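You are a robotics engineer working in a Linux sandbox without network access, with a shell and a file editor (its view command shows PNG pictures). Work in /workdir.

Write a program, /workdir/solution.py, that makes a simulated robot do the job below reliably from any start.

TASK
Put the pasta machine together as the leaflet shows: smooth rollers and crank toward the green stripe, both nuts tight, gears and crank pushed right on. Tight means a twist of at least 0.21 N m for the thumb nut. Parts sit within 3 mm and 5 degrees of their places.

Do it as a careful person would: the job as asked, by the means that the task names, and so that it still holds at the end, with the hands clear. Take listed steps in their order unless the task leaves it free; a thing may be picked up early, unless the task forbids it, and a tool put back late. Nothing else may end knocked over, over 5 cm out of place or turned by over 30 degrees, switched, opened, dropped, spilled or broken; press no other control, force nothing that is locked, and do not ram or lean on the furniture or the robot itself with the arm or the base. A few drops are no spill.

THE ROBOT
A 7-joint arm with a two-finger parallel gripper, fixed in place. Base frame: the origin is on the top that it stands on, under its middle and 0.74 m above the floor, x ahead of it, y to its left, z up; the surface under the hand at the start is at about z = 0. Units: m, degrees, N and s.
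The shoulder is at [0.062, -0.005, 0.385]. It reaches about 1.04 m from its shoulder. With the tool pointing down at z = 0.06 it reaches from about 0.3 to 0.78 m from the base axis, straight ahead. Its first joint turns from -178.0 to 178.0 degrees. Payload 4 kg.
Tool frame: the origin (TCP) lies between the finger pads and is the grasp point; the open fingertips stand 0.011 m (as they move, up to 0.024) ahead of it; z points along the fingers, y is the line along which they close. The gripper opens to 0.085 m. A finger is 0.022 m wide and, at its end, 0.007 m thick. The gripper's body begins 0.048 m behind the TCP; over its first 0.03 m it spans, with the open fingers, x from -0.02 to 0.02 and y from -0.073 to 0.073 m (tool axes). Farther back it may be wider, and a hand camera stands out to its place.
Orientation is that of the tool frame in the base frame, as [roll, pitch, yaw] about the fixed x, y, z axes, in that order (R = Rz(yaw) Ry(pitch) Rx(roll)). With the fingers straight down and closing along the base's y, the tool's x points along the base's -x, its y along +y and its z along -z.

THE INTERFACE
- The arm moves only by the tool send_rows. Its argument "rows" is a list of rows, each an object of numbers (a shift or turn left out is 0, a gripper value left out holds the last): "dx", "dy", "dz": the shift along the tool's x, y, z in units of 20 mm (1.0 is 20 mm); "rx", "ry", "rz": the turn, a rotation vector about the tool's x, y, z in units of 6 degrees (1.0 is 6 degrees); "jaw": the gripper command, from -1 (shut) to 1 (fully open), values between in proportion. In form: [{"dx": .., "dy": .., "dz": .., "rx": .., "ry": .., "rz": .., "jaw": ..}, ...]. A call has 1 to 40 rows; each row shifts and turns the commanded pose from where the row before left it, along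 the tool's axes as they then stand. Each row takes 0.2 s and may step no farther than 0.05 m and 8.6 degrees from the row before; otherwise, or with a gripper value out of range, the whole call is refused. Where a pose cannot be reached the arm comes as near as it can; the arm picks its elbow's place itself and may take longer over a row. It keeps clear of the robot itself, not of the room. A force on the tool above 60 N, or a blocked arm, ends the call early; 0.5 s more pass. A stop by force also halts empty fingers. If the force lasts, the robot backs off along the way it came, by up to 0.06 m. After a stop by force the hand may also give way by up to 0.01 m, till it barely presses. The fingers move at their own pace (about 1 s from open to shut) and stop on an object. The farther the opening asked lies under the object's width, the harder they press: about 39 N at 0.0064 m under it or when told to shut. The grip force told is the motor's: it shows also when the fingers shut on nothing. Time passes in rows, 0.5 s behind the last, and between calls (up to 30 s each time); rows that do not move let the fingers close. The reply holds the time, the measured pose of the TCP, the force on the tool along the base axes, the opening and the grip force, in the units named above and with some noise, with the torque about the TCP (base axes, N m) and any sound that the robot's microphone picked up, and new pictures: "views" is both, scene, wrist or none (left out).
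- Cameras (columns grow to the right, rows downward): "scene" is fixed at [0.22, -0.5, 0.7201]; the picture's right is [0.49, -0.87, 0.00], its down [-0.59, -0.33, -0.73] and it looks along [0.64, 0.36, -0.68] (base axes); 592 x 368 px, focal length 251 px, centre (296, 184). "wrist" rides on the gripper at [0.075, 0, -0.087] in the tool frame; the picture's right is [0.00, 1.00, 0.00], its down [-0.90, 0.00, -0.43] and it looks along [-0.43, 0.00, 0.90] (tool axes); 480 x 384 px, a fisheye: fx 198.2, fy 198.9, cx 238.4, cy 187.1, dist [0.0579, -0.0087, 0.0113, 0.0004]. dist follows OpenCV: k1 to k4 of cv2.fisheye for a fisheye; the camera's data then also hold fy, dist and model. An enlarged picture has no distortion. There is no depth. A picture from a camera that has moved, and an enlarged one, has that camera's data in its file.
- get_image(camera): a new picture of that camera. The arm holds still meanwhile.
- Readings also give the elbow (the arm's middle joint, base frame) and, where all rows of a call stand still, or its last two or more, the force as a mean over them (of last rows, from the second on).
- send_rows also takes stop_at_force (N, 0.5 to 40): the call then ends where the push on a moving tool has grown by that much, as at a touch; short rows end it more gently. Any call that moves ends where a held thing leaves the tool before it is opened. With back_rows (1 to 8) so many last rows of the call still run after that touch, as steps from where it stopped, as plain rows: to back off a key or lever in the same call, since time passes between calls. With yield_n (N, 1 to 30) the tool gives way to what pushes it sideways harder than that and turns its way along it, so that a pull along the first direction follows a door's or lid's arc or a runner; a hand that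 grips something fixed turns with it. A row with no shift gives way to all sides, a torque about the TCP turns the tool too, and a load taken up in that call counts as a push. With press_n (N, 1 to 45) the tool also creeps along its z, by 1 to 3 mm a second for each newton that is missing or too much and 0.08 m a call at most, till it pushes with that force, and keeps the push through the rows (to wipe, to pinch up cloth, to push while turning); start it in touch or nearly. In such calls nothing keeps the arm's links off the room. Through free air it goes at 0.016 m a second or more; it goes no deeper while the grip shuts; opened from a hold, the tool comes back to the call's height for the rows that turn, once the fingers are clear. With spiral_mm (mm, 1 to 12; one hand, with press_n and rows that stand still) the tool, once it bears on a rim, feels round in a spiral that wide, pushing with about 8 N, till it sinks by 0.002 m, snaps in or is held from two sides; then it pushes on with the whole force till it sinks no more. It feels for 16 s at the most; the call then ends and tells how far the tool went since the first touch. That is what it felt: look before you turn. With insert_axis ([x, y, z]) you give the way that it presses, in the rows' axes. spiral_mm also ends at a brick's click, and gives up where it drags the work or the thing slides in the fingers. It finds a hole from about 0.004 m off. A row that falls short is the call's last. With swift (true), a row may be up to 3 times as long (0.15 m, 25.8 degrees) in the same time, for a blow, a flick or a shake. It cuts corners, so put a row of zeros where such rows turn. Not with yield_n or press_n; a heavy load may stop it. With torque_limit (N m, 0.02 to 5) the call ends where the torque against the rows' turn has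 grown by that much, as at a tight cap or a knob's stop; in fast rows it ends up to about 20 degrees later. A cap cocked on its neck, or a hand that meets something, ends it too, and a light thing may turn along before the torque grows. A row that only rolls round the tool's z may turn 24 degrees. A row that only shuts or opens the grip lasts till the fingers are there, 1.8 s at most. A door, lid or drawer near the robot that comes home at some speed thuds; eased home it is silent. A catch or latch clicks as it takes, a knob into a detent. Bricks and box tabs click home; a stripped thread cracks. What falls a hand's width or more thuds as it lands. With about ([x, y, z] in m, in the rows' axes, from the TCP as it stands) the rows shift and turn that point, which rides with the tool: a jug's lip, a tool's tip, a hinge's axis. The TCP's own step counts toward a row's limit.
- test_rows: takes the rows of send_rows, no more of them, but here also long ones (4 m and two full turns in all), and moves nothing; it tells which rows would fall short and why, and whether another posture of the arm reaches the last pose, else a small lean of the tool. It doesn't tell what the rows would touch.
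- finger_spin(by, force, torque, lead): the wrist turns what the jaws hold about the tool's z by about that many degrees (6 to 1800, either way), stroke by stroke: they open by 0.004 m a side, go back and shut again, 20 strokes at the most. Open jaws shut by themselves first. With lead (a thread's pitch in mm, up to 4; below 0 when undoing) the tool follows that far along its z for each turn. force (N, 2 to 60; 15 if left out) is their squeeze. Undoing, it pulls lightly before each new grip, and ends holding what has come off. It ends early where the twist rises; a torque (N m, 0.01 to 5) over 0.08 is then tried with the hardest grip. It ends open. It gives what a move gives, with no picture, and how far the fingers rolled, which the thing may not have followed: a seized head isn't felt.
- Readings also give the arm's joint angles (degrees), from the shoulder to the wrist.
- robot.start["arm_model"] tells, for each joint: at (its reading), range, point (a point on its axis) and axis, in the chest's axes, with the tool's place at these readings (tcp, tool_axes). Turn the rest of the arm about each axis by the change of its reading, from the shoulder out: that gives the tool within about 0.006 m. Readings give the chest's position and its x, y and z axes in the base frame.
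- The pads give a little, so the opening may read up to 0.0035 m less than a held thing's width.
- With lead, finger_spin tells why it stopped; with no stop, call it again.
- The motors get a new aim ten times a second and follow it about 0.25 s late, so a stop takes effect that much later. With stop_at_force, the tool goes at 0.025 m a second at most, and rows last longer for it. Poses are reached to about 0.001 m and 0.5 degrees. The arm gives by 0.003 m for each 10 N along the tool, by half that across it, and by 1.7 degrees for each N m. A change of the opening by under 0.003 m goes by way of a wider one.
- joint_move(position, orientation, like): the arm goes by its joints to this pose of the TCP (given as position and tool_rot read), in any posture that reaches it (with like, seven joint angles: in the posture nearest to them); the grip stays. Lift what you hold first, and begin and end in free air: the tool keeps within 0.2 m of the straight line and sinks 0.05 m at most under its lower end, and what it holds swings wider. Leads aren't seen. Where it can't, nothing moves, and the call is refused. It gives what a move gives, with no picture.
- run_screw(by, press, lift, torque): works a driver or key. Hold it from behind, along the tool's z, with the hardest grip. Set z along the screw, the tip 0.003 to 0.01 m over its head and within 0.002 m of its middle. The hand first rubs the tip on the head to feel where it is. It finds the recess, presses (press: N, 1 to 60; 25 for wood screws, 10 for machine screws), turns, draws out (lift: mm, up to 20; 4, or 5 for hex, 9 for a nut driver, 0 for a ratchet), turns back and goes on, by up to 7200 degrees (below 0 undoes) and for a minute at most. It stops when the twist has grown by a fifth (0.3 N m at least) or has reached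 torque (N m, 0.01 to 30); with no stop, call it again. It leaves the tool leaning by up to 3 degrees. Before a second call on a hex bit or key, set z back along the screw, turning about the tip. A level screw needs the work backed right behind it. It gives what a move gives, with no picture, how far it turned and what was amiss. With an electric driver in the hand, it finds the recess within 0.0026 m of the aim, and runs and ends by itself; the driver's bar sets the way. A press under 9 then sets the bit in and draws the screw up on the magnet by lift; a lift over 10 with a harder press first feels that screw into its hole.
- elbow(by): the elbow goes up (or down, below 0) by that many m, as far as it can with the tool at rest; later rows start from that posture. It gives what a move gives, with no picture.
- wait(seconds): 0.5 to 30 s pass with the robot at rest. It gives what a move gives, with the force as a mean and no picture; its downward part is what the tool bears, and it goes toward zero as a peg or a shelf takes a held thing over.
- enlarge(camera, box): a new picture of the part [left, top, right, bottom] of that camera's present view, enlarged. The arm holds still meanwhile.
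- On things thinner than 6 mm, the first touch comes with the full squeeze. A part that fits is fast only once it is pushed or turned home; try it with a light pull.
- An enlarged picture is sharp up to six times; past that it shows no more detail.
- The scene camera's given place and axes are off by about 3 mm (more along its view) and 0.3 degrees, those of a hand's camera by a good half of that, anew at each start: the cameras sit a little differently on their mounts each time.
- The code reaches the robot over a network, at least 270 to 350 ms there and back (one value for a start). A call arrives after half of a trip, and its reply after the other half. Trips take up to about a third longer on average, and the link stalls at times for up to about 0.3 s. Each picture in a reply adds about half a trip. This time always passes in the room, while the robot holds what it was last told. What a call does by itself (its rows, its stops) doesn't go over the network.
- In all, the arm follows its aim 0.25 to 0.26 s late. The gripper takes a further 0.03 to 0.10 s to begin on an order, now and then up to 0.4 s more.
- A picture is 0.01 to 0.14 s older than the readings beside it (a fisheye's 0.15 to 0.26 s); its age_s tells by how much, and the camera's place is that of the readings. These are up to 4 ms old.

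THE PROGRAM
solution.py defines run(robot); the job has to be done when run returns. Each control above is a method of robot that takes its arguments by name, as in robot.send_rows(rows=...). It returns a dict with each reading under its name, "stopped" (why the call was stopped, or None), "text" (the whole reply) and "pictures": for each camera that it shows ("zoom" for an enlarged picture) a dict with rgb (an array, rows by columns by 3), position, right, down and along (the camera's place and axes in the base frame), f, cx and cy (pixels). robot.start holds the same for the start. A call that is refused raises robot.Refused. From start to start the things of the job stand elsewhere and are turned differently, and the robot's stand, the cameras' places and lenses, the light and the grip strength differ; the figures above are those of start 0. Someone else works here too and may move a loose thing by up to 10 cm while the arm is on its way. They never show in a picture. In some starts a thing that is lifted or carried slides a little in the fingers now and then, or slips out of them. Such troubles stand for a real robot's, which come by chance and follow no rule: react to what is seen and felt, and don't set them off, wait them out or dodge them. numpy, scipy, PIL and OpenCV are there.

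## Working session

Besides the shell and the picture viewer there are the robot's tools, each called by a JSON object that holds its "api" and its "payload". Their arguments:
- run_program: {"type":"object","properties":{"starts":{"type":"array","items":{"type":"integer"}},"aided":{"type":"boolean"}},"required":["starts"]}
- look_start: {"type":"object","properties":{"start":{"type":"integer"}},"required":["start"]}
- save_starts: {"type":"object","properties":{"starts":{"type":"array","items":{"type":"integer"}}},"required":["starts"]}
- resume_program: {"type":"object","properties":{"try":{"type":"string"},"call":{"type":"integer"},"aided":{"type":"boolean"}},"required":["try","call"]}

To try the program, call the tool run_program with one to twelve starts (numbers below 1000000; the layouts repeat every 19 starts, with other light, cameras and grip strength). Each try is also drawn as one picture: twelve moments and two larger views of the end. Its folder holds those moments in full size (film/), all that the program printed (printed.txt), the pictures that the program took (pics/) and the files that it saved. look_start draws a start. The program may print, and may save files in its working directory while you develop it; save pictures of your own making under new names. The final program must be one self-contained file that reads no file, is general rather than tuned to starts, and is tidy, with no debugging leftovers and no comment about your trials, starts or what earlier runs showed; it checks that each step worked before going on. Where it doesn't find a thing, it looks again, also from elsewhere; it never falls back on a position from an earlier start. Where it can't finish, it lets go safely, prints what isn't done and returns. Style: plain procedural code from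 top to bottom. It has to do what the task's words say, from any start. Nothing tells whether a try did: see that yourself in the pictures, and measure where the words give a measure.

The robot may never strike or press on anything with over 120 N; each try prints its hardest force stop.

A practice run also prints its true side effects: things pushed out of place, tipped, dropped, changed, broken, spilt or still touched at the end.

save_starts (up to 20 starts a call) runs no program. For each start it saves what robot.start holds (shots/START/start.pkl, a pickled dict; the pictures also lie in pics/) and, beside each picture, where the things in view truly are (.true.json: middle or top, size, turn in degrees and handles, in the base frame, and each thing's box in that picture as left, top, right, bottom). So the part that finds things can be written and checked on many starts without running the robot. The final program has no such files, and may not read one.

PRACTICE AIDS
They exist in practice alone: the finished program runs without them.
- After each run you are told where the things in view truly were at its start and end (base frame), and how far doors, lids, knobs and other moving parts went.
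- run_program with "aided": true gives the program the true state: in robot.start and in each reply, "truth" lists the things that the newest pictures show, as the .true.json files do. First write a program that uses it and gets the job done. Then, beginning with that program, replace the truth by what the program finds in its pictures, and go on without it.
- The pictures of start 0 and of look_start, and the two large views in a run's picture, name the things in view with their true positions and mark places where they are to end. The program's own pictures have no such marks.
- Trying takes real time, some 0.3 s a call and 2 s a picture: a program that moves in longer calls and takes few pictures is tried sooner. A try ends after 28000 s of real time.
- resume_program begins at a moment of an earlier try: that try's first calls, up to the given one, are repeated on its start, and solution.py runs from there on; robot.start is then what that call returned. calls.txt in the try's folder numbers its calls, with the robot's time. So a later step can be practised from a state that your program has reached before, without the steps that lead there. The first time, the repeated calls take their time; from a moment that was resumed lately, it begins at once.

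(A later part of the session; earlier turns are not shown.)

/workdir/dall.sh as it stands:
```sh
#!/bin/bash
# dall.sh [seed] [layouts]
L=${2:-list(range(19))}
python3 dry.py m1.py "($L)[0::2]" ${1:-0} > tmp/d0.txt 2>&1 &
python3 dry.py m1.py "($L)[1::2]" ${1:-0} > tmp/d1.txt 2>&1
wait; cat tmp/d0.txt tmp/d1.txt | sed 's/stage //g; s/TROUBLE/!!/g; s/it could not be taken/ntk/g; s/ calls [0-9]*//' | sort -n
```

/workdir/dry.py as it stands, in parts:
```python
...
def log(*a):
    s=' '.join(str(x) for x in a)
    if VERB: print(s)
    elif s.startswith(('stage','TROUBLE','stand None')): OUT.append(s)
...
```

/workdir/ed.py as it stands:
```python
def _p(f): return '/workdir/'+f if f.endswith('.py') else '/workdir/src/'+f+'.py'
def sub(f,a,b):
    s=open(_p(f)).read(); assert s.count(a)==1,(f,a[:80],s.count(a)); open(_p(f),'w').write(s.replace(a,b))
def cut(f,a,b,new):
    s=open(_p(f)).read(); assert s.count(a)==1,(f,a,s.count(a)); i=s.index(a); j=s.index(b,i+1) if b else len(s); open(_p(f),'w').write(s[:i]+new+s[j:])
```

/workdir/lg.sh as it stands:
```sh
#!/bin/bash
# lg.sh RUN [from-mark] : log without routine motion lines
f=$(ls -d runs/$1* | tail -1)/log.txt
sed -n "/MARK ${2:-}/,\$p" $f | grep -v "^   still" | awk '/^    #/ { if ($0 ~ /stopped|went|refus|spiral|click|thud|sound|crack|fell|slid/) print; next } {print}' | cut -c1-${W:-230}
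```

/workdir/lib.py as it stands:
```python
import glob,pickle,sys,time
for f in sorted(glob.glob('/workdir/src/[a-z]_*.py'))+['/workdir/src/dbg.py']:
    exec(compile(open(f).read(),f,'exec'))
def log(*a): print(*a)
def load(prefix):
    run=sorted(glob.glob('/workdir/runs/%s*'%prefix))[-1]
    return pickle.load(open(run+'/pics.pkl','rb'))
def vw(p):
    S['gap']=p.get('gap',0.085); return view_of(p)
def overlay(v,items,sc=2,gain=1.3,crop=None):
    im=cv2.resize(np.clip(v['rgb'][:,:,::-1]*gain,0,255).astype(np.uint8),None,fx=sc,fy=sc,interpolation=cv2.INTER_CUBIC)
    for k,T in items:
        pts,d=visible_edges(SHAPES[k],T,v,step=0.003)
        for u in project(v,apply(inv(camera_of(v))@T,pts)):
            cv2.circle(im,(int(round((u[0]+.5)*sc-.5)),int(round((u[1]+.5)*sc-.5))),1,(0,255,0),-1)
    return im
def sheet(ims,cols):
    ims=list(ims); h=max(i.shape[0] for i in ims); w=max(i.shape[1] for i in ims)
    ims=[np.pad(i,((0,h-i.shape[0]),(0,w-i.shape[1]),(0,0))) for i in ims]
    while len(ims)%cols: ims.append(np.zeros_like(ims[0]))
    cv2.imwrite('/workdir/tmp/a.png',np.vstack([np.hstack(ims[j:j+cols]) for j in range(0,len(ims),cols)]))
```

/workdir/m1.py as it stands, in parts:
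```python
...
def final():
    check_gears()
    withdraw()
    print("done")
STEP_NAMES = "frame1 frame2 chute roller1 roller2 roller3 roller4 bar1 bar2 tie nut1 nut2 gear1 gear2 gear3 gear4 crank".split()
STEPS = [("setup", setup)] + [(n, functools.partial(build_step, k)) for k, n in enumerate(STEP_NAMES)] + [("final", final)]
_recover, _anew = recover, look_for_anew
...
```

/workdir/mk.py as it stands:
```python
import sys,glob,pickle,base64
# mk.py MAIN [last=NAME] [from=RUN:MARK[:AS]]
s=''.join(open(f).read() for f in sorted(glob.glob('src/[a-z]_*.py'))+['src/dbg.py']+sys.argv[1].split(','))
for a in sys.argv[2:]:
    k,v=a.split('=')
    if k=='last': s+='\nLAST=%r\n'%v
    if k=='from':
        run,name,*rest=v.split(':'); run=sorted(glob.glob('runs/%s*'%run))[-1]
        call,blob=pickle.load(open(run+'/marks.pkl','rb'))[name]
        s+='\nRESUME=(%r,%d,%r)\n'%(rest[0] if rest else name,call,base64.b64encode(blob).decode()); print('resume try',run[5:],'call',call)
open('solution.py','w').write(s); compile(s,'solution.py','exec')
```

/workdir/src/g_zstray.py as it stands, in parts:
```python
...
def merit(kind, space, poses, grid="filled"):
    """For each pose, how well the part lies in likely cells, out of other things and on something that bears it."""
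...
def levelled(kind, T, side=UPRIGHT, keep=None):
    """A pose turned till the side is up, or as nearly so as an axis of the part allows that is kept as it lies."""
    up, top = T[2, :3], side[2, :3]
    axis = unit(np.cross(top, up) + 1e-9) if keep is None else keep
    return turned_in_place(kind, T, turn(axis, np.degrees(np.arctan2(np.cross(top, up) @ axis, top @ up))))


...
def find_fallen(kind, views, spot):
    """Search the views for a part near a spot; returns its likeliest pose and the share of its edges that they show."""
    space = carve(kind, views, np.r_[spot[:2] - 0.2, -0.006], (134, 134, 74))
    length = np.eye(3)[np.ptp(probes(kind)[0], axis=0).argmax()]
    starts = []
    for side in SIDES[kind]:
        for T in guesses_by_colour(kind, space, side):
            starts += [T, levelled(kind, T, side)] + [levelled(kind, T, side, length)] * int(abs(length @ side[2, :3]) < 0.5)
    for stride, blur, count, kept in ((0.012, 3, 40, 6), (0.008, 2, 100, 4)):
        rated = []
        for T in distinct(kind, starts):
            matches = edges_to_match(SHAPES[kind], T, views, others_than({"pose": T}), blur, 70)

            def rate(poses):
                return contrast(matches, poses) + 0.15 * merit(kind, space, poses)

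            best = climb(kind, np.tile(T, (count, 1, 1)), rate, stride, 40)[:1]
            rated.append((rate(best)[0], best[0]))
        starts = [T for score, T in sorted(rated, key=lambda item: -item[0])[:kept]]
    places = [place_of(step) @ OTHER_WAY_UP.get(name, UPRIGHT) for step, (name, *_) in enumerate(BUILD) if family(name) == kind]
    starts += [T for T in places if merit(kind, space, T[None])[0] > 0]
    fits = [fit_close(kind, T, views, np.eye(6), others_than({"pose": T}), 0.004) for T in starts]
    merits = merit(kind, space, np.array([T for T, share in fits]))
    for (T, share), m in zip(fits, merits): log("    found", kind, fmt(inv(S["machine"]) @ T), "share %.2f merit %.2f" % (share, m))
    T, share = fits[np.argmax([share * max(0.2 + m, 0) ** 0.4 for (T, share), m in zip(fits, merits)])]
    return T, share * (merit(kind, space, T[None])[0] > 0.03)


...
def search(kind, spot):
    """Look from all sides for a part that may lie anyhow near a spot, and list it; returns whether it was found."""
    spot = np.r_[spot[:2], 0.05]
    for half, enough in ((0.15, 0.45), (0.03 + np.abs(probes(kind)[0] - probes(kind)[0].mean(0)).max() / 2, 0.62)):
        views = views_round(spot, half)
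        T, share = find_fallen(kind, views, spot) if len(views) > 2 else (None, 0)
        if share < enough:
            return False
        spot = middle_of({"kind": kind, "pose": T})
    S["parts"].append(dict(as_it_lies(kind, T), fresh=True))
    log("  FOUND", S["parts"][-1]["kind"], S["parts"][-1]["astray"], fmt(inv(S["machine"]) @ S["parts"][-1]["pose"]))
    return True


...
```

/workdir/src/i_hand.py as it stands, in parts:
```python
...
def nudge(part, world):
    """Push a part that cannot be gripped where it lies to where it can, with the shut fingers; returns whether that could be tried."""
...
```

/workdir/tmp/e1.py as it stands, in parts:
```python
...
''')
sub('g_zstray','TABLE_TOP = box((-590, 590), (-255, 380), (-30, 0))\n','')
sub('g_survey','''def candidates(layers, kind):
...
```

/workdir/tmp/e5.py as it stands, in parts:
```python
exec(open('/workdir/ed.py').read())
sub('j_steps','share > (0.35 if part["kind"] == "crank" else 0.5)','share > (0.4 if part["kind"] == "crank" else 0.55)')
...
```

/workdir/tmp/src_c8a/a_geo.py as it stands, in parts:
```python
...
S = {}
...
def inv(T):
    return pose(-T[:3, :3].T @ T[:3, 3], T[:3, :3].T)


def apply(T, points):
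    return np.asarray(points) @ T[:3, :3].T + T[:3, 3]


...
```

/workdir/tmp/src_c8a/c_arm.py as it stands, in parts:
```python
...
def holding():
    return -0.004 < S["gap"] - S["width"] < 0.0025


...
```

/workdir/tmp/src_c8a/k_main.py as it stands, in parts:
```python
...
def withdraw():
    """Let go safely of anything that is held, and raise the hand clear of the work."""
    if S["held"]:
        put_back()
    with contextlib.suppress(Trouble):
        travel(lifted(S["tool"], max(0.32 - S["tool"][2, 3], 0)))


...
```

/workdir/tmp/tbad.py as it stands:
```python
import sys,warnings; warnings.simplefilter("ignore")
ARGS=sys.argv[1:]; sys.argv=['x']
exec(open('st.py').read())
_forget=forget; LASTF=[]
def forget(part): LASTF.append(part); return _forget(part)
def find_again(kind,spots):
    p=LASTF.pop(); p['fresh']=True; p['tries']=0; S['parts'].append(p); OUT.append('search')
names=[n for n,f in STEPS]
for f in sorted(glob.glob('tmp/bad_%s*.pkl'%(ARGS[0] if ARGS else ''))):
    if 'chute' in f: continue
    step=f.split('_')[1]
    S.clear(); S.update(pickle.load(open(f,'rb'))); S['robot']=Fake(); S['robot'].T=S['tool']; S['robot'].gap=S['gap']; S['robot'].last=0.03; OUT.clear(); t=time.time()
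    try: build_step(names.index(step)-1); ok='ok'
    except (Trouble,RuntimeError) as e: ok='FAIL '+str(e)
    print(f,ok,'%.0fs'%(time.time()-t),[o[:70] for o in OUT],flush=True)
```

```bash
cd /workdir && python3 - <<'E'
exec(open('/workdir/ed.py').read())
sub('g_zstray','''    T, share = fits[np.argmax([share * max(0.2 + m, 0) ** 0.4 for (T, share), m in zip(fits, merits)])]
    return T, share * (merit(kind, space, T[None])[0] > 0.03)
''','''    best = np.argmax([share * max(0.2 + m, 0) ** 0.4 for (T, share), m in zip(fits, merits)])
    T, share = fits[best]
    return T, (share + np.clip(merits[best] - 0.3, 0, 0.5) / 4) * (merits[best] > 0.03)
''')
sub('g_zstray','returns its likeliest pose and the share of its edges that they show."""\n    space','returns its likeliest pose and how well they show it there, from 0 to about 1."""\n    space')
sub('g_zstray','''        T, share = find_fallen(kind, views, spot) if len(views) > 2 else (None, 0)
        if share < enough:''','''        T, shown = find_fallen(kind, views, spot) if len(views) > 2 else (None, 0)
        if shown < enough:''')
sub('m1.py','''    withdraw()
''','''    withdraw()
    r = S["robot"].get_image(camera="scene")
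    for t in r.get("truth") or []: log("  truth", t["name"], np.round(apply(inv(S["machine"]), t["centre"]) * 1000, 1), t.get("tilt"), t["yaw"], t.get("foot_top_z"))
''')
E
python3 mk.py m1.py && (./dall.sh 0 | grep -c "!!")
cp -r src tmp/src_c8b
```

```text
0
```

{"api": "run_program", "payload": {"starts": [44,51,52,53,54,55,56,57,58,59,60,69], "aided": true}}

```text
start 44: the program ran to its end; ended at 2699 s after 927 calls; force stops 0; side effects: none; picture: runs/029_start44/film.png
truly, at the start (base frame, m): side frame middle [0.665, -0.274, 0.062], turned 125.0 degrees; bearing bar middle [0.791, -0.298, 0.011], turned 51.0 degrees; side frame middle [0.342, -0.056, 0.062], turned 155.0 degrees; bearing bar middle [0.353, 0.083, 0.011], turned 111.0 degrees; pasta chute middle [0.72, -0.451, 0.031], turned -44.0 degrees; smooth roller middle [0.884, -0.185, 0.012], turned 47.0 degrees; roller gear middle [0.725, -0.006, 0.007], turned 86.0 degrees; smooth roller middle [0.847, -0.241, 0.012], turned 49.0 degrees; roller gear middle [0.697, 0.048, 0.007], turned 25.0 degrees; grooved roller middle [0.488, 0.265, 0.012], turned 39.0 degrees; roller gear middle [0.651, 0.091, 0.007], turned 64.0 degrees; grooved roller middle [0.43, 0.194, 0.012], turned 40.0 degrees; roller gear middle [0.583, 0.127, 0.007], turned 36.0 degrees; tie bar middle [0.608, -0.004, 0.005], turned 130.0 degrees; roller crank middle [0.206, 0.039, 0.01], turned 102.0 degrees; thumb nut middle [0.665, -0.191, 0.007], turned -157.0 degrees
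truly, at the end (base frame, m): side frame middle [0.598, -0.152, 0.072], turned -45.0 degrees; bearing bar middle [0.598, -0.152, 0.132], turned 135.0 degrees; side frame middle [0.484, -0.039, 0.072], turned 135.0 degrees; bearing bar middle [0.484, -0.039, 0.132], turned -45.0 degrees; pasta chute middle [0.54, -0.096, 0.041], turned 135.0 degrees; smooth roller middle [0.556, -0.08, 0.115], turned -135.0 degrees; smooth roller middle [0.574, -0.063, 0.115], turned 45.0 degrees; grooved roller middle [0.509, -0.129, 0.115], turned 45.0 degrees; grooved roller middle [0.525, -0.111, 0.115], turned -135.0 degrees; roller gear middle [0.576, -0.196, 0.114], turned 45.0 degrees; tie bar middle [0.541, -0.096, 0.148], turned 135.0 degrees; roller crank middle [0.487, 0.027, 0.078], turned 0.0 degrees; thumb nut middle [0.597, -0.152, 0.16], turned -178.0 degrees; thumb nut middle [0.484, -0.039, 0.16], turned 128.0 degrees; machine foot middle [0.541, -0.095, 0.085], turned 135.0 degrees; leaflet middle [0.374, -0.339, 0.133], turned 135.0 degrees
doubt crank
mishap crank T a crank was not found None
TROUBLE crank Trouble('a crank was not found')

start 51: the program ran to its end; ended at 1396 s after 453 calls; force stops 0; side effects: none; picture: runs/029_start51/film.png
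truly, at the start (base frame, m): side frame middle [0.624, 0.069, 0.062], turned -178.0 degrees; bearing bar middle [0.707, 0.15, 0.011], turned 176.0 degrees; side frame middle [0.271, 0.082, 0.062], turned -178.0 degrees; bearing bar middle [0.501, -0.033, 0.011], turned 113.0 degrees; pasta chute middle [0.806, -0.028, 0.031], turned -57.0 degrees; smooth roller middle [0.753, 0.311, 0.012], turned 94.0 degrees; roller gear middle [0.522, 0.314, 0.007], turned 170.0 degrees; smooth roller middle [0.716, 0.25, 0.012], turned 92.0 degrees; roller gear middle [0.588, 0.299, 0.007], turned -177.0 degrees; grooved roller middle [0.133, 0.306, 0.012], turned 90.0 degrees; roller gear middle [0.442, 0.277, 0.007], turned -179.0 degrees; grooved roller middle [0.19, 0.245, 0.012], turned 92.0 degrees; roller gear middle [0.357, 0.288, 0.007], turned 176.0 degrees; tie bar middle [0.467, 0.233, 0.005], turned 178.0 degrees; roller crank middle [0.182, 0.1, 0.01], turned 179.0 degrees; thumb nut middle [0.621, 0.17, 0.007], turned 99.0 degrees
truly, at the end (base frame, m): side frame middle [0.53, 0.115, 0.072], turned -180.0 degrees; bearing bar middle [0.37, 0.114, 0.132], turned 0.0 degrees; side frame middle [0.369, 0.114, 0.072], turned -180.0 degrees; bearing bar middle [0.53, 0.115, 0.132], turned 0.0 degrees; pasta chute middle [0.45, 0.115, 0.041], turned 180.0 degrees; smooth roller middle [0.449, 0.137, 0.115], turned 90.0 degrees; roller gear middle [0.545, 0.137, 0.114], turned 90.0 degrees; smooth roller middle [0.451, 0.161, 0.115], turned 90.0 degrees; roller gear middle [0.546, 0.162, 0.114], turned 90.0 degrees; grooved roller middle [0.45, 0.068, 0.115], turned -90.0 degrees; roller gear middle [0.545, 0.093, 0.114], turned -90.0 degrees; grooved roller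 middle [0.449, 0.093, 0.115], turned 91.0 degrees; roller gear middle [0.545, 0.068, 0.114], turned -90.0 degrees; tie bar middle [0.45, 0.115, 0.148], turned 180.0 degrees; roller crank middle [0.324, 0.16, 0.078], turned -15.0 degrees; thumb nut middle [0.53, 0.115, 0.16], turned 80.0 degrees
done

start 52: the program ran to its end; ended at 1441 s after 471 calls; force stops 0; side effects: none; picture: runs/029_start52/film.png
truly, at the start (base frame, m): side frame middle [0.627, -0.229, 0.062], turned 142.0 degrees; bearing bar middle [0.666, -0.28, 0.011], turned 133.0 degrees; side frame middle [0.403, -0.01, 0.062], turned 127.0 degrees; bearing bar middle [0.375, 0.066, 0.011], turned 126.0 degrees; pasta chute middle [0.8, -0.368, 0.031], turned -81.0 degrees; smooth roller middle [0.901, -0.197, 0.012], turned 45.0 degrees; roller gear middle [0.739, -0.093, 0.007], turned 129.0 degrees; smooth roller middle [0.832, -0.211, 0.012], turned 45.0 degrees; roller gear middle [0.706, -0.037, 0.007], turned -107.0 degrees; grooved roller middle [0.469, 0.274, 0.012], turned 52.0 degrees; roller gear middle [0.679, 0.021, 0.007], turned 172.0 degrees; grooved roller middle [0.42, 0.212, 0.012], turned 46.0 degrees; roller gear middle [0.614, 0.079, 0.007], turned -124.0 degrees; tie bar middle [0.629, -0.026, 0.005], turned 136.0 degrees; roller crank middle [0.269, 0.133, 0.01], turned 171.0 degrees; thumb nut middle [0.726, -0.175, 0.007], turned 138.0 degrees
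truly, at the end (base frame, m): side frame middle [0.598, -0.152, 0.072], turned 135.0 degrees; bearing bar middle [0.598, -0.151, 0.132], turned 135.0 degrees; side frame middle [0.484, -0.039, 0.072], turned -45.0 degrees; bearing bar middle [0.484, -0.038, 0.132], turned -45.0 degrees; pasta chute middle [0.543, -0.097, 0.041], turned 135.0 degrees; smooth roller middle [0.556, -0.079, 0.115], turned 45.0 degrees; roller gear middle [0.642, -0.131, 0.114], turned -135.0 degrees; smooth roller middle [0.574, -0.063, 0.115], turned 45.0 degrees; roller gear middle [0.624, -0.148, 0.114], turned -135.0 degrees; grooved roller middle [0.507, -0.128, 0.115], turned 45.0 degrees; roller gear middle [0.594, -0.178, 0.114], turned -135.0 degrees; grooved roller middle [0.525, -0.11, 0.115], turned -135.0 degrees; roller gear middle [0.575, -0.196, 0.114], turned -135.0 degrees; tie bar middle [0.541, -0.096, 0.148], turned 135.0 degrees; roller crank middle [0.485, 0.026, 0.078], turned -41.0 degrees; thumb nut middle [0.598, -0.152, 0.16], turned 124.0 degrees
done

start 53: the program ran to its end; ended at 1629 s after 545 calls; force stops 0; side effects: none; picture: runs/029_start53/film.png
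truly, at the start (base frame, m): side frame middle [0.615, -0.222, 0.062], turned 135.0 degrees; bearing bar middle [0.605, -0.358, 0.011], turned -130.0 degrees; side frame middle [0.338, -0.003, 0.062], turned 135.0 degrees; bearing bar middle [0.208, 0.178, 0.011], turned 3.0 degrees; pasta chute middle [0.776, -0.388, 0.031], turned 140.0 degrees; smooth roller middle [0.846, -0.149, 0.012], turned 46.0 degrees; roller gear middle [0.719, 0.023, 0.007], turned 84.0 degrees; smooth roller middle [0.787, -0.173, 0.012], turned 44.0 degrees; roller gear middle [0.529, 0.129, 0.007], turned 52.0 degrees; grooved roller middle [0.431, 0.278, 0.012], turned 51.0 degrees; roller gear middle [0.648, 0.054, 0.007], turned 121.0 degrees; grooved roller middle [0.405, 0.221, 0.012], turned 45.0 degrees; roller gear middle [0.569, 0.102, 0.007], turned -13.0 degrees; tie bar middle [0.639, -0.007, 0.005], turned 141.0 degrees; roller crank middle [0.284, 0.072, 0.01], turned 106.0 degrees; thumb nut middle [0.678, -0.148, 0.007], turned 159.0 degrees
truly, at the end (base frame, m): side frame middle [0.564, -0.114, 0.072], turned 133.0 degrees; bearing bar middle [0.564, -0.115, 0.132], turned 134.0 degrees; side frame middle [0.453, 0.002, 0.072], turned 134.0 degrees; bearing bar middle [0.453, 0.001, 0.132], turned -46.0 degrees; pasta chute middle [0.509, -0.056, 0.041], turned -47.0 degrees; smooth roller middle [0.524, -0.041, 0.115], turned 44.0 degrees; roller gear middle [0.59, -0.11, 0.114], turned 44.0 degrees; smooth roller middle [0.543, -0.024, 0.115], turned 43.0 degrees; roller gear middle [0.54, -0.158, 0.114], turned 44.0 degrees; grooved roller middle [0.474, -0.089, 0.115], turned 44.0 degrees; roller gear middle [0.608, -0.093, 0.114], turned -137.0 degrees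; grooved roller middle [0.492, -0.071, 0.115], turned -136.0 degrees; roller gear middle [0.558, -0.141, 0.114], turned 44.0 degrees; tie bar middle [0.509, -0.057, 0.148], turned 133.0 degrees; roller crank middle [0.457, 0.068, 0.078], turned -32.0 degrees; thumb nut middle [0.564, -0.115, 0.16], turned 143.0 degrees
doubt crank
done

start 54: the program ran to its end; ended at 1618 s after 549 calls; force stops 0; side effects: none; picture: runs/029_start54/film.png
truly, at the start (base frame, m): side frame middle [0.617, -0.278, 0.062], turned 135.0 degrees; bearing bar middle [0.759, -0.299, 0.011], turned 31.0 degrees; side frame middle [0.396, -0.007, 0.062], turned 135.0 degrees; bearing bar middle [0.377, 0.048, 0.011], turned 147.0 degrees; pasta chute middle [0.717, -0.418, 0.031], turned 157.0 degrees; smooth roller middle [0.892, -0.167, 0.012], turned 53.0 degrees; roller gear middle [0.789, -0.041, 0.007], turned 76.0 degrees; smooth roller middle [0.849, -0.224, 0.012], turned 51.0 degrees; roller gear middle [0.632, -0.001, 0.007], turned 57.0 degrees; grooved roller middle [0.46, 0.265, 0.012], turned 47.0 degrees; roller gear middle [0.706, 0.019, 0.007], turned -73.0 degrees; grooved roller middle [0.44, 0.186, 0.012], turned 45.0 degrees; roller gear middle [0.636, 0.086, 0.007], turned -116.0 degrees; tie bar middle [0.459, -0.205, 0.005], turned 134.0 degrees; roller crank middle [0.302, 0.16, 0.01], turned 125.0 degrees; thumb nut middle [0.669, -0.191, 0.007], turned 160.0 degrees
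truly, at the end (base frame, m): side frame middle [0.597, -0.153, 0.072], turned 134.0 degrees; bearing bar middle [0.597, -0.153, 0.132], turned -46.0 degrees; side frame middle [0.485, -0.038, 0.072], turned 134.0 degrees; bearing bar middle [0.485, -0.038, 0.132], turned 134.0 degrees; pasta chute middle [0.543, -0.096, 0.041], turned -45.0 degrees; smooth roller middle [0.557, -0.081, 0.115], turned 44.0 degrees; roller gear middle [0.592, -0.179, 0.114], turned 44.0 degrees; smooth roller middle [0.574, -0.062, 0.115], turned 44.0 degrees; roller gear middle [0.642, -0.132, 0.114], turned -136.0 degrees; grooved roller middle [0.508, -0.128, 0.115], turned 45.0 degrees; roller gear middle [0.624, -0.149, 0.114], turned 44.0 degrees; grooved roller middle [0.525, -0.11, 0.115], turned -136.0 degrees; roller gear middle [0.575, -0.196, 0.114], turned -135.0 degrees; tie bar middle [0.541, -0.095, 0.148], turned 134.0 degrees; roller crank middle [0.487, 0.028, 0.078], turned -40.0 degrees; thumb nut middle [0.485, -0.038, 0.16], turned 138.0 degrees
done

start 55: the program ran to its end; ended at 620 s after 281 calls; force stops 0; side effects: none; picture: runs/029_start55/film.png
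truly, at the start (base frame, m): side frame middle [0.36, 0.05, 0.062], turned 41.0 degrees; bearing bar middle [0.359, -0.129, 0.011], turned 138.0 degrees; side frame middle [0.59, 0.262, 0.062], turned 44.0 degrees; bearing bar middle [0.711, 0.309, 0.011], turned 38.0 degrees; pasta chute middle [0.267, -0.039, 0.031], turned 92.0 degrees; smooth roller middle [0.488, -0.247, 0.012], turned -50.0 degrees; roller gear middle [0.602, -0.098, 0.007], turned -108.0 degrees; smooth roller middle [0.389, -0.168, 0.012], turned -44.0 degrees; roller gear middle [0.683, -0.077, 0.007], turned 31.0 degrees; grooved roller middle [0.899, 0.196, 0.012], turned -44.0 degrees; roller gear middle [0.714, -0.007, 0.007], turned 46.0 degrees; grooved roller middle [0.825, 0.232, 0.012], turned -28.0 degrees; roller gear middle [0.781, 0.025, 0.007], turned 30.0 degrees; tie bar middle [0.619, 0.018, 0.005], turned 43.0 degrees; roller crank middle [0.802, 0.358, 0.01], turned 40.0 degrees; thumb nut middle [0.496, -0.062, 0.007], turned 71.0 degrees
truly, at the end (base frame, m): side frame middle [0.485, 0.038, 0.072], turned 45.0 degrees; bearing bar middle [0.359, -0.129, 0.011], turned 138.0 degrees; side frame middle [0.598, 0.151, 0.072], turned 45.0 degrees; bearing bar middle [0.711, 0.309, 0.011], turned 38.0 degrees; pasta chute middle [0.541, 0.095, 0.041], turned 45.0 degrees; smooth roller middle [0.557, 0.08, 0.115], turned -45.0 degrees; roller gear middle [0.602, -0.098, 0.007], turned -108.0 degrees; smooth roller middle [0.576, 0.062, 0.115], turned 135.0 degrees; roller gear middle [0.683, -0.077, 0.007], turned 31.0 degrees; grooved roller middle [0.988, 0.223, 0.012], turned 41.0 degrees; roller gear middle [0.714, -0.007, 0.007], turned 46.0 degrees; grooved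 roller middle [0.526, 0.111, 0.115], turned 135.0 degrees; roller gear middle [0.781, 0.025, 0.007], turned 30.0 degrees; tie bar middle [0.471, 0.224, 0.005], turned 45.0 degrees; roller crank middle [0.802, 0.358, 0.01], turned 40.0 degrees; thumb nut middle [0.496, -0.062, 0.007], turned 71.0 degrees
mishap roller4 T it could not be taken None
mishap roller4 T it could not be taken None
TROUBLE roller4 Trouble('it could not be taken')

start 56: the program ran to its end; ended at 1574 s after 513 calls; force stops 0; side effects: none; picture: runs/029_start56/film.png
truly, at the start (base frame, m): side frame middle [0.37, 0.057, 0.062], turned 46.0 degrees; bearing bar middle [0.346, -0.031, 0.011], turned 65.0 degrees; side frame middle [0.652, 0.24, 0.062], turned 48.0 degrees; bearing bar middle [0.662, 0.291, 0.011], turned 43.0 degrees; pasta chute middle [0.191, -0.095, 0.031], turned 89.0 degrees; smooth roller middle [0.464, -0.225, 0.012], turned -45.0 degrees; roller gear middle [0.565, -0.128, 0.007], turned 32.0 degrees; smooth roller middle [0.427, -0.19, 0.012], turned -44.0 degrees; roller gear middle [0.481, -0.05, 0.007], turned 17.0 degrees; grooved roller middle [0.907, 0.178, 0.012], turned -40.0 degrees; roller gear middle [0.706, -0.048, 0.007], turned 47.0 degrees; grooved roller middle [0.834, 0.244, 0.012], turned -32.0 degrees; roller gear middle [0.725, 0.038, 0.007], turned 134.0 degrees; tie bar middle [0.606, -0.008, 0.005], turned 54.0 degrees; roller crank middle [0.745, 0.336, 0.01], turned 14.0 degrees; thumb nut middle [0.441, -0.104, 0.007], turned 54.0 degrees
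truly, at the end (base frame, m): side frame middle [0.483, 0.039, 0.072], turned 45.0 degrees; bearing bar middle [0.484, 0.038, 0.132], turned 45.0 degrees; side frame middle [0.597, 0.153, 0.072], turned 45.0 degrees; bearing bar middle [0.598, 0.152, 0.132], turned 45.0 degrees; pasta chute middle [0.54, 0.095, 0.041], turned 45.0 degrees; smooth roller middle [0.557, 0.081, 0.115], turned -45.0 degrees; roller gear middle [0.489, 0.012, 0.114], turned 135.0 degrees; smooth roller middle [0.573, 0.062, 0.115], turned -45.0 degrees; roller gear middle [0.505, -0.005, 0.114], turned 137.0 degrees; grooved roller middle [0.508, 0.129, 0.115], turned 135.0 degrees; roller gear middle [0.457, 0.043, 0.114], turned 135.0 degrees; grooved roller middle [0.526, 0.112, 0.115], turned 135.0 degrees; roller gear middle [0.44, 0.06, 0.114], turned 135.0 degrees; tie bar middle [0.541, 0.096, 0.148], turned -135.0 degrees; roller crank middle [0.663, 0.151, 0.078], turned -138.0 degrees; thumb nut middle [0.484, 0.039, 0.16], turned 53.0 degrees
done

start 57: the program ran to its end; ended at 1648 s after 598 calls; force stops 0; side effects: pm side1 is still touched; picture: runs/029_start57/film.png
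truly, at the start (base frame, m): side frame middle [0.541, -0.248, 0.062], turned 133.0 degrees; bearing bar middle [0.672, -0.331, 0.011], turned -125.0 degrees; side frame middle [0.328, 0.035, 0.062], turned 137.0 degrees; bearing bar middle [0.274, 0.179, 0.011], turned -110.0 degrees; pasta chute middle [0.722, -0.501, 0.031], turned -138.0 degrees; smooth roller middle [0.817, -0.187, 0.012], turned 40.0 degrees; roller gear middle [0.723, -0.055, 0.007], turned 157.0 degrees; smooth roller middle [0.751, -0.196, 0.012], turned 45.0 degrees; roller gear middle [0.622, -0.159, 0.007], turned 155.0 degrees; grooved roller middle [0.443, 0.241, 0.012], turned 43.0 degrees; roller gear middle [0.622, 0.033, 0.007], turned 154.0 degrees; grooved roller middle [0.377, 0.222, 0.012], turned 43.0 degrees; roller gear middle [0.571, 0.075, 0.007], turned -110.0 degrees; tie bar middle [0.829, -0.128, 0.005], turned 133.0 degrees; roller crank middle [0.234, 0.058, 0.01], turned 143.0 degrees; thumb nut middle [0.64, -0.058, 0.007], turned -130.0 degrees
truly, at the end (base frame, m): side frame middle [0.461, -0.195, 0.021], turned 78.0 degrees; bearing bar middle [0.672, -0.331, 0.011], turned -125.0 degrees; side frame middle [0.522, -0.154, 0.257], turned 133.0 degrees; bearing bar middle [0.274, 0.179, 0.011], turned -110.0 degrees; pasta chute middle [0.722, -0.501, 0.031], turned -138.0 degrees; smooth roller middle [0.817, -0.187, 0.012], turned 40.0 degrees; roller gear middle [0.723, -0.055, 0.007], turned 157.0 degrees; smooth roller middle [0.751, -0.196, 0.012], turned 45.0 degrees; roller gear middle [0.622, -0.159, 0.007], turned 155.0 degrees; grooved roller middle [0.443, 0.241, 0.012], turned 43.0 degrees; roller gear middle [0.622, 0.033, 0.007], turned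 154.0 degrees; grooved roller middle [0.377, 0.222, 0.012], turned 43.0 degrees; roller gear middle [0.571, 0.075, 0.007], turned -110.0 degrees; tie bar middle [0.829, -0.128, 0.005], turned 133.0 degrees; roller crank middle [0.234, 0.058, 0.01], turned 143.0 degrees; thumb nut middle [0.64, -0.058, 0.007], turned -130.0 degrees
mishap frame1 D  frame
mishap frame1 T it did not go in frame
mishap frame1 T a side frame was not found None
TROUBLE frame1 Trouble('it did not go in')

start 58: the program ran to its end; ended at 3805 s after 1302 calls; force stops 0; side effects: none; picture: runs/029_start58/film.png
truly, at the start (base frame, m): side frame middle [0.362, -0.025, 0.062], turned 40.0 degrees; bearing bar middle [0.223, -0.021, 0.011], turned 34.0 degrees; side frame middle [0.542, 0.233, 0.062], turned 39.0 degrees; bearing bar middle [0.557, 0.366, 0.011], turned 98.0 degrees; pasta chute middle [0.172, -0.173, 0.031], turned -97.0 degrees; smooth roller middle [0.398, -0.271, 0.012], turned -49.0 degrees; roller gear middle [0.562, -0.117, 0.007], turned -143.0 degrees; smooth roller middle [0.402, -0.166, 0.012], turned -40.0 degrees; roller gear middle [0.606, -0.063, 0.007], turned 18.0 degrees; grooved roller middle [0.813, 0.134, 0.012], turned -39.0 degrees; grooved roller middle [0.732, 0.257, 0.012], turned -49.0 degrees; roller gear middle [0.629, 0.006, 0.007], turned -108.0 degrees; tie bar middle [0.565, 0.038, 0.005], turned 50.0 degrees; roller crank middle [0.696, 0.33, 0.01], turned 45.0 degrees; thumb nut middle [0.329, -0.145, 0.007], turned 50.0 degrees; leaflet middle [0.285, 0.337, 0.133], turned 47.0 degrees
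truly, at the end (base frame, m): side frame middle [0.414, 0.038, 0.072], turned 45.0 degrees; bearing bar middle [0.415, 0.039, 0.132], turned 45.0 degrees; side frame middle [0.528, 0.152, 0.072], turned -135.0 degrees; bearing bar middle [0.527, 0.152, 0.132], turned 45.0 degrees; pasta chute middle [0.472, 0.096, 0.041], turned 45.0 degrees; smooth roller middle [0.487, 0.08, 0.115], turned -45.0 degrees; roller gear middle [0.435, -0.006, 0.114], turned 135.0 degrees; smooth roller middle [0.504, 0.062, 0.115], turned -45.0 degrees; roller gear middle [0.418, 0.012, 0.114], turned 135.0 degrees; grooved roller middle [0.438, 0.129, 0.115], turned -45.0 degrees; roller gear middle [0.369, 0.061, 0.114], turned 135.0 degrees; grooved roller middle [0.456, 0.111, 0.115], turned -45.0 degrees; roller gear middle [0.388, 0.043, 0.114], turned 135.0 degrees; tie bar middle [0.471, 0.095, 0.148], turned 45.0 degrees; roller crank middle [0.593, 0.151, 0.079], turned -176.0 degrees; thumb nut middle [0.414, 0.039, 0.16], turned 49.0 degrees
doubt chute
doubt crank
mishap crank T a crank was not found None
TROUBLE crank TimeoutError()

start 59: the program ran to its end; ended at 1569 s after 471 calls; force stops 0; side effects: none; picture: runs/029_start59/film.png
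truly, at the start (base frame, m): side frame middle [0.354, 0.046, 0.062], turned 38.0 degrees; bearing bar middle [0.311, 0.005, 0.011], turned 38.0 degrees; side frame middle [0.612, 0.26, 0.062], turned 34.0 degrees; bearing bar middle [0.641, 0.349, 0.011], turned 67.0 degrees; pasta chute middle [0.286, -0.161, 0.031], turned -153.0 degrees; smooth roller middle [0.494, -0.214, 0.012], turned -40.0 degrees; roller gear middle [0.518, -0.073, 0.007], turned 50.0 degrees; smooth roller middle [0.409, -0.208, 0.012], turned -43.0 degrees; roller gear middle [0.638, -0.107, 0.007], turned 55.0 degrees; grooved roller middle [0.885, 0.175, 0.012], turned -43.0 degrees; roller gear middle [0.656, -0.047, 0.007], turned 53.0 degrees; grooved roller middle [0.83, 0.25, 0.012], turned -64.0 degrees; roller gear middle [0.742, 0.099, 0.007], turned -104.0 degrees; tie bar middle [0.645, -0.001, 0.005], turned 45.0 degrees; roller crank middle [0.769, 0.357, 0.01], turned 41.0 degrees; thumb nut middle [0.458, -0.045, 0.007], turned 60.0 degrees
truly, at the end (base frame, m): side frame middle [0.485, 0.038, 0.072], turned 45.0 degrees; bearing bar middle [0.485, 0.038, 0.132], turned 45.0 degrees; side frame middle [0.598, 0.151, 0.072], turned -135.0 degrees; bearing bar middle [0.598, 0.152, 0.132], turned 45.0 degrees; pasta chute middle [0.54, 0.095, 0.041], turned 45.0 degrees; smooth roller middle [0.575, 0.062, 0.115], turned -45.0 degrees; roller gear middle [0.507, -0.005, 0.114], turned -45.0 degrees; smooth roller middle [0.558, 0.08, 0.115], turned -45.0 degrees; roller gear middle [0.459, 0.043, 0.114], turned 135.0 degrees; grooved roller middle [0.508, 0.128, 0.115], turned 135.0 degrees; roller gear middle [0.489, 0.013, 0.114], turned 135.0 degrees; grooved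 roller middle [0.525, 0.11, 0.115], turned 135.0 degrees; roller gear middle [0.441, 0.06, 0.114], turned 135.0 degrees; tie bar middle [0.541, 0.095, 0.148], turned 45.0 degrees; roller crank middle [0.665, 0.149, 0.078], turned -105.0 degrees; thumb nut middle [0.484, 0.039, 0.16], turned 46.0 degrees
done

start 60: the program ran to its end; ended at 1632 s after 529 calls; force stops 0; side effects: none; picture: runs/029_start60/film.png
truly, at the start (base frame, m): side frame middle [0.616, -0.245, 0.062], turned 132.0 degrees; bearing bar middle [0.693, -0.309, 0.011], turned 172.0 degrees; side frame middle [0.398, 0.001, 0.062], turned 152.0 degrees; bearing bar middle [0.411, -0.175, 0.011], turned 28.0 degrees; pasta chute middle [0.631, -0.477, 0.031], turned -17.0 degrees; smooth roller middle [0.884, -0.158, 0.012], turned 42.0 degrees; roller gear middle [0.726, -0.076, 0.007], turned -44.0 degrees; smooth roller middle [0.841, -0.195, 0.012], turned 44.0 degrees; roller gear middle [0.676, 0.028, 0.007], turned 137.0 degrees; grooved roller middle [0.474, 0.27, 0.012], turned 48.0 degrees; roller gear middle [0.718, 0.048, 0.007], turned -22.0 degrees; grooved roller middle [0.452, 0.201, 0.012], turned 44.0 degrees; roller gear middle [0.587, 0.158, 0.007], turned 139.0 degrees; tie bar middle [0.59, 0.009, 0.005], turned 137.0 degrees; roller crank middle [0.272, 0.027, 0.01], turned 132.0 degrees; thumb nut middle [0.707, -0.131, 0.007], turned -48.0 degrees
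truly, at the end (base frame, m): side frame middle [0.598, -0.153, 0.072], turned -45.0 degrees; bearing bar middle [0.598, -0.152, 0.132], turned 135.0 degrees; side frame middle [0.484, -0.038, 0.072], turned 135.0 degrees; bearing bar middle [0.485, -0.04, 0.132], turned -45.0 degrees; pasta chute middle [0.541, -0.096, 0.041], turned 136.0 degrees; smooth roller middle [0.558, -0.08, 0.115], turned -135.0 degrees; roller gear middle [0.642, -0.131, 0.114], turned 45.0 degrees; smooth roller middle [0.575, -0.062, 0.115], turned 45.0 degrees; roller gear middle [0.575, -0.197, 0.114], turned -135.0 degrees; grooved roller middle [0.508, -0.128, 0.115], turned 45.0 degrees; roller gear middle [0.624, -0.148, 0.114], turned 45.0 degrees; grooved roller middle [0.526, -0.111, 0.115], turned 45.0 degrees; roller gear middle [0.594, -0.178, 0.114], turned 45.0 degrees; tie bar middle [0.541, -0.097, 0.148], turned 135.0 degrees; roller crank middle [0.486, 0.028, 0.078], turned -50.0 degrees; thumb nut middle [0.597, -0.152, 0.16], turned -66.0 degrees
mishap nut2 D  nut
done

start 69: the program ran to its end; ended at 2121 s after 736 calls; force stops 0; side effects: none; picture: runs/029_start69/film.png
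truly, at the start (base frame, m): side frame middle [0.41, 0.009, 0.062], turned 58.0 degrees; bearing bar middle [0.344, -0.001, 0.011], turned 46.0 degrees; side frame middle [0.579, 0.295, 0.062], turned 44.0 degrees; bearing bar middle [0.646, 0.304, 0.011], turned 52.0 degrees; pasta chute middle [0.233, -0.056, 0.031], turned -27.0 degrees; smooth roller middle [0.464, -0.274, 0.012], turned -47.0 degrees; roller gear middle [0.597, -0.136, 0.007], turned 41.0 degrees; smooth roller middle [0.389, -0.2, 0.012], turned -35.0 degrees; roller gear middle [0.645, -0.077, 0.007], turned 155.0 degrees; grooved roller middle [0.848, 0.133, 0.012], turned -43.0 degrees; roller gear middle [0.656, -0.016, 0.007], turned 99.0 degrees; grooved roller middle [0.837, 0.203, 0.012], turned -40.0 degrees; roller gear middle [0.748, -0.032, 0.007], turned 91.0 degrees; tie bar middle [0.625, 0.033, 0.005], turned 46.0 degrees; roller crank middle [0.678, 0.416, 0.01], turned 62.0 degrees; thumb nut middle [0.539, -0.109, 0.007], turned 20.0 degrees
truly, at the end (base frame, m): side frame middle [0.485, 0.039, 0.072], turned 45.0 degrees; bearing bar middle [0.484, 0.038, 0.132], turned 45.0 degrees; side frame middle [0.597, 0.152, 0.072], turned 45.0 degrees; bearing bar middle [0.597, 0.152, 0.132], turned -135.0 degrees; pasta chute middle [0.542, 0.096, 0.041], turned -135.0 degrees; smooth roller middle [0.556, 0.079, 0.115], turned -45.0 degrees; roller gear middle [0.506, -0.006, 0.114], turned -45.0 degrees; smooth roller middle [0.574, 0.062, 0.115], turned -45.0 degrees; roller gear middle [0.489, 0.012, 0.114], turned -45.0 degrees; grooved roller middle [0.526, 0.111, 0.115], turned 135.0 degrees; roller gear middle [0.458, 0.043, 0.114], turned -45.0 degrees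; grooved roller middle [0.508, 0.129, 0.115], turned -45.0 degrees; roller gear middle [0.44, 0.061, 0.114], turned -45.0 degrees; tie bar middle [0.541, 0.095, 0.148], turned 45.0 degrees; roller crank middle [0.663, 0.15, 0.078], turned -123.0 degrees; thumb nut middle [0.484, 0.039, 0.16], turned 122.0 degrees
mishap tie D  tie
mishap nut1 D  nut
mishap gear2 D  gear
done
```

```bash
cd /workdir
for r in 44 58 53; do echo "-- $r"; W=150 ./lg.sh 029_start$r crank | grep -v "^    #\|^   moved" | head -16; done; grep -h "truth roller crank" runs/029_*/log.txt
```

```text
-- 44
== MARK crank call 448 real 2401
plan crank (324.5 193.6 0.0 | 0.0 0.0 -123.0) None
stage crank ('(71.8 70.0 28.3 | 0.0 -30.0 180.0)', '(218.1 -77.5 0.0 | 0.0 0.0 180.0)')
  close crank (1.1 0.0 0.0 | 0.0 0.0 -0.2) 0.65
  held crank (-0.2 0.3 -0.3 | 0.2 -0.4 0.3) 0.65 (-0.2 0.2 -0.3 | 0.3 -0.7 0.6) 0.73
plan crank (220.3 -78.3 0.0 | 0.0 0.0 179.2) ('(63.3 70.0 28.6 | 0.0 -10.0 180.0)', '(91.0 -45.3 105.2 | 10.0 0.0 0.0)')
  close crank (1.4 -0.5 0.0 | 0.0 0.0 0.4) 0.66
  held crank (0.1 0.1 0.5 | 0.0 -0.3 0.1) 0.55 (0.1 0.1 0.9 | 0.0 -0.9 0.1) 0.71
  in -2.2
  seat crank (-2.2 -0.4 -0.6 | -0.0 0.1 0.0)
  pushed to 115.9
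  check crank (-2.4 -0.7 -1.6 | -0.2 0.0 0.0) 0.71 machine (1.1 -0.6 0.0 | 0.0 0.0 -0.2) 0.64 1
DOUBT
cal (540.6 -95.6 0.0 | 0.0 0.0 135.1) 0.9565217391304348 [ 0.0945 -1.5671 -2.1393] [ 0.0499 -0.0891  0.0038]
  check crank (-2.8 1.8 -0.3 | -1.4 0.0 0.0) 0.71 machine (0.1 -0.2 0.0 | 0.0 0.0 -0.1) 0.75 5
    found crank (50.9 -52.7 131.8 | -3.6 5.5 97.7) share 0.52 merit 0.08
-- 58
== MARK crank call 513 real 2634
plan crank (290.4 44.4 0.0 | 0.0 0.0 -89.6) None
stage crank ('(25.5 35.0 28.6 | 0.0 -0.0 -90.0)', '(182.2 37.4 0.0 | 0.0 0.0 0.0)')
  close crank (-0.6 -0.1 0.0 | 0.0 0.0 -0.2) 0.61
  held crank (0.0 -0.1 0.1 | 0.0 -0.0 0.2) 0.35 (-0.2 0.6 1.5 | -0.1 7.2 -1.1) 0.37
plan crank (184.7 36.2 0.0 | 0.0 0.0 0.3) ('(63.3 70.0 28.6 | 0.0 -10.0 180.0)', '(91.0 -47.0 105.0 | 0.0 0.0 0.0)')
  close crank (-0.2 0.4 0.0 | 0.0 0.0 -0.1) 0.61
  held crank (-0.1 0.1 -0.5 | 0.0 -0.4 -0.0) 0.69 (-0.1 0.1 -0.6 | 0.0 -0.7 0.0) 0.68
  in -1.9
  seat crank (-1.9 0.2 -0.5 | -0.1 -0.0 0.1)
  pushed to 115.4
  check crank (-0.7 -2.3 -2.6 | -1.1 0.0 0.0) 0.52 machine (-0.3 0.9 0.0 | 0.0 0.0 -1.6) 0.66 1
DOUBT
cal (470.9 96.7 0.0 | 0.0 0.0 45.0) 0.632890365448505 [-1.5273  0.3966 -0.5103] [ 0.0363 -0.061  -0.0157]
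  check crank (-2.9 0.7 -1.3 | -1.6 0.0 0.0) 0.64 machine (-1.1 -0.4 0.0 | 0.0 0.0 -0.0) 0.71 5
    found crank (38.8 -34.5 148.8 | -32.7 83.0 -123.2) share 0.49 merit -0.25
-- 53
== MARK crank call 436 real 2372
plan crank (237.5 114.4 0.0 | 0.0 0.0 -118.6) ('(66.6 70.0 28.4 | 0.0 -20.0 180.0)', '(91.0 -45.3 105.2 | 10.0 0.0 0.0)')
  close crank (0.4 0.3 0.0 | 0.0 0.0 -0.3) 0.52
  held crank (-0.0 0.1 -0.1 | 0.1 -0.3 0.2) 0.49 (0.1 0.1 0.3 | 0.1 -1.1 0.2) 0.55
  in -2.0
  seat crank (-2.0 1.0 -0.5 | -0.0 -0.0 -0.1)
  pushed to 115.6
  check crank (0.9 0.6 -1.6 | -1.1 0.0 0.0) 0.14 machine (1.5 -1.4 0.0 | 0.0 0.0 -1.4) 0.31 1
DOUBT
cal (505.8 -57.4 0.0 | 0.0 0.0 135.5) 0.33650793650793653 [-0.9946 -1.1005 -0.0046] [ 0.0686 -0.135  -0.0562]
base guess (508.2 -55.8 0.0 | 0.0 0.0 133.5) 0.3955623565416985
cal (507.9 -55.7 0.0 | 0.0 0.0 133.6) 0.7462482946793997 [-1.1578 -1.1997 -1.0596] [-0.1667 -0.0505 -0.0132]
  check crank (-2.7 0.6 -0.5 | 1.5 0.0 -0.0) 0.50 machine (-0.8 0.3 0.0 | 0.0 0.0 0.1) 0.67 5
  pushed to 115.7
== MARK final call 538 real 2653
  check wheel (-1.0 0.5 2.6 | 0.0 0.0 0.0) 0.78 machine (-0.9 0.1 0.0 | 0.0 0.0 0.0) 0.59 1
  truth roller crank [125.6 -45.6  78. ] 94 -15.0 [0.031, 0.126]
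  truth roller crank [125.  -46.2  78. ] 93 -41.0 [0.031, 0.125]
  truth roller crank [124.7 -48.4  78. ] 93 -32.0 [0.031, 0.126]
  truth roller crank [125.9 -48.7  78. ] 93 -40.0 [0.031, 0.125]
  truth roller crank [125.4 -47.1  78. ] 94 -138.0 [0.03, 0.125]
  truth roller crank [125.7 -49.6  78. ] 93 -105.0 [0.031, 0.126]
  truth roller crank [126.5 -48.3  78. ] 93 -50.0 [0.031, 0.125]
  truth roller crank [124.8 -48.4  78. ] 93 -123.0 [0.031, 0.126]
```

```bash
cd /workdir && python3 - <<'E'
exec(open('lib.py').read())
ims=[]
for r in ('029_start44','029_start58','029_start53'):
    P=load(r); S['mount']=P['info']['mount']; S['machine']=P['info']['machine']
    n=[k for k in P if 'check_crank' in k][0]; p=P[n]; print(n)
    ims.append(overlay(vw(p),[(q['kind'],q['pose']) for q in p['parts'] if q['kind']=='crank'],1.15))
sheet(ims,3)
E
sed -n '/^def crank_shape/,/^$/p' src/b_shapes.py
```

```text
115_check_crank
135_check_crank
109_check_crank
def crank_shape():
    shape = new_shape()
    add_rod(shape, (0, 0, 10), (28, 0, 10), 10)
    add_block(shape, (23, 28), (8, 78), (3.5, 16.5))
    add_rod(shape, (28.5, 70, 10), (74.3, 70, 10), 9.9)
    add_ring(shape, (78, 70, 10), X, 7)
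    shape["boxes"][-1][1, 0] = 0.078
    return shape
```

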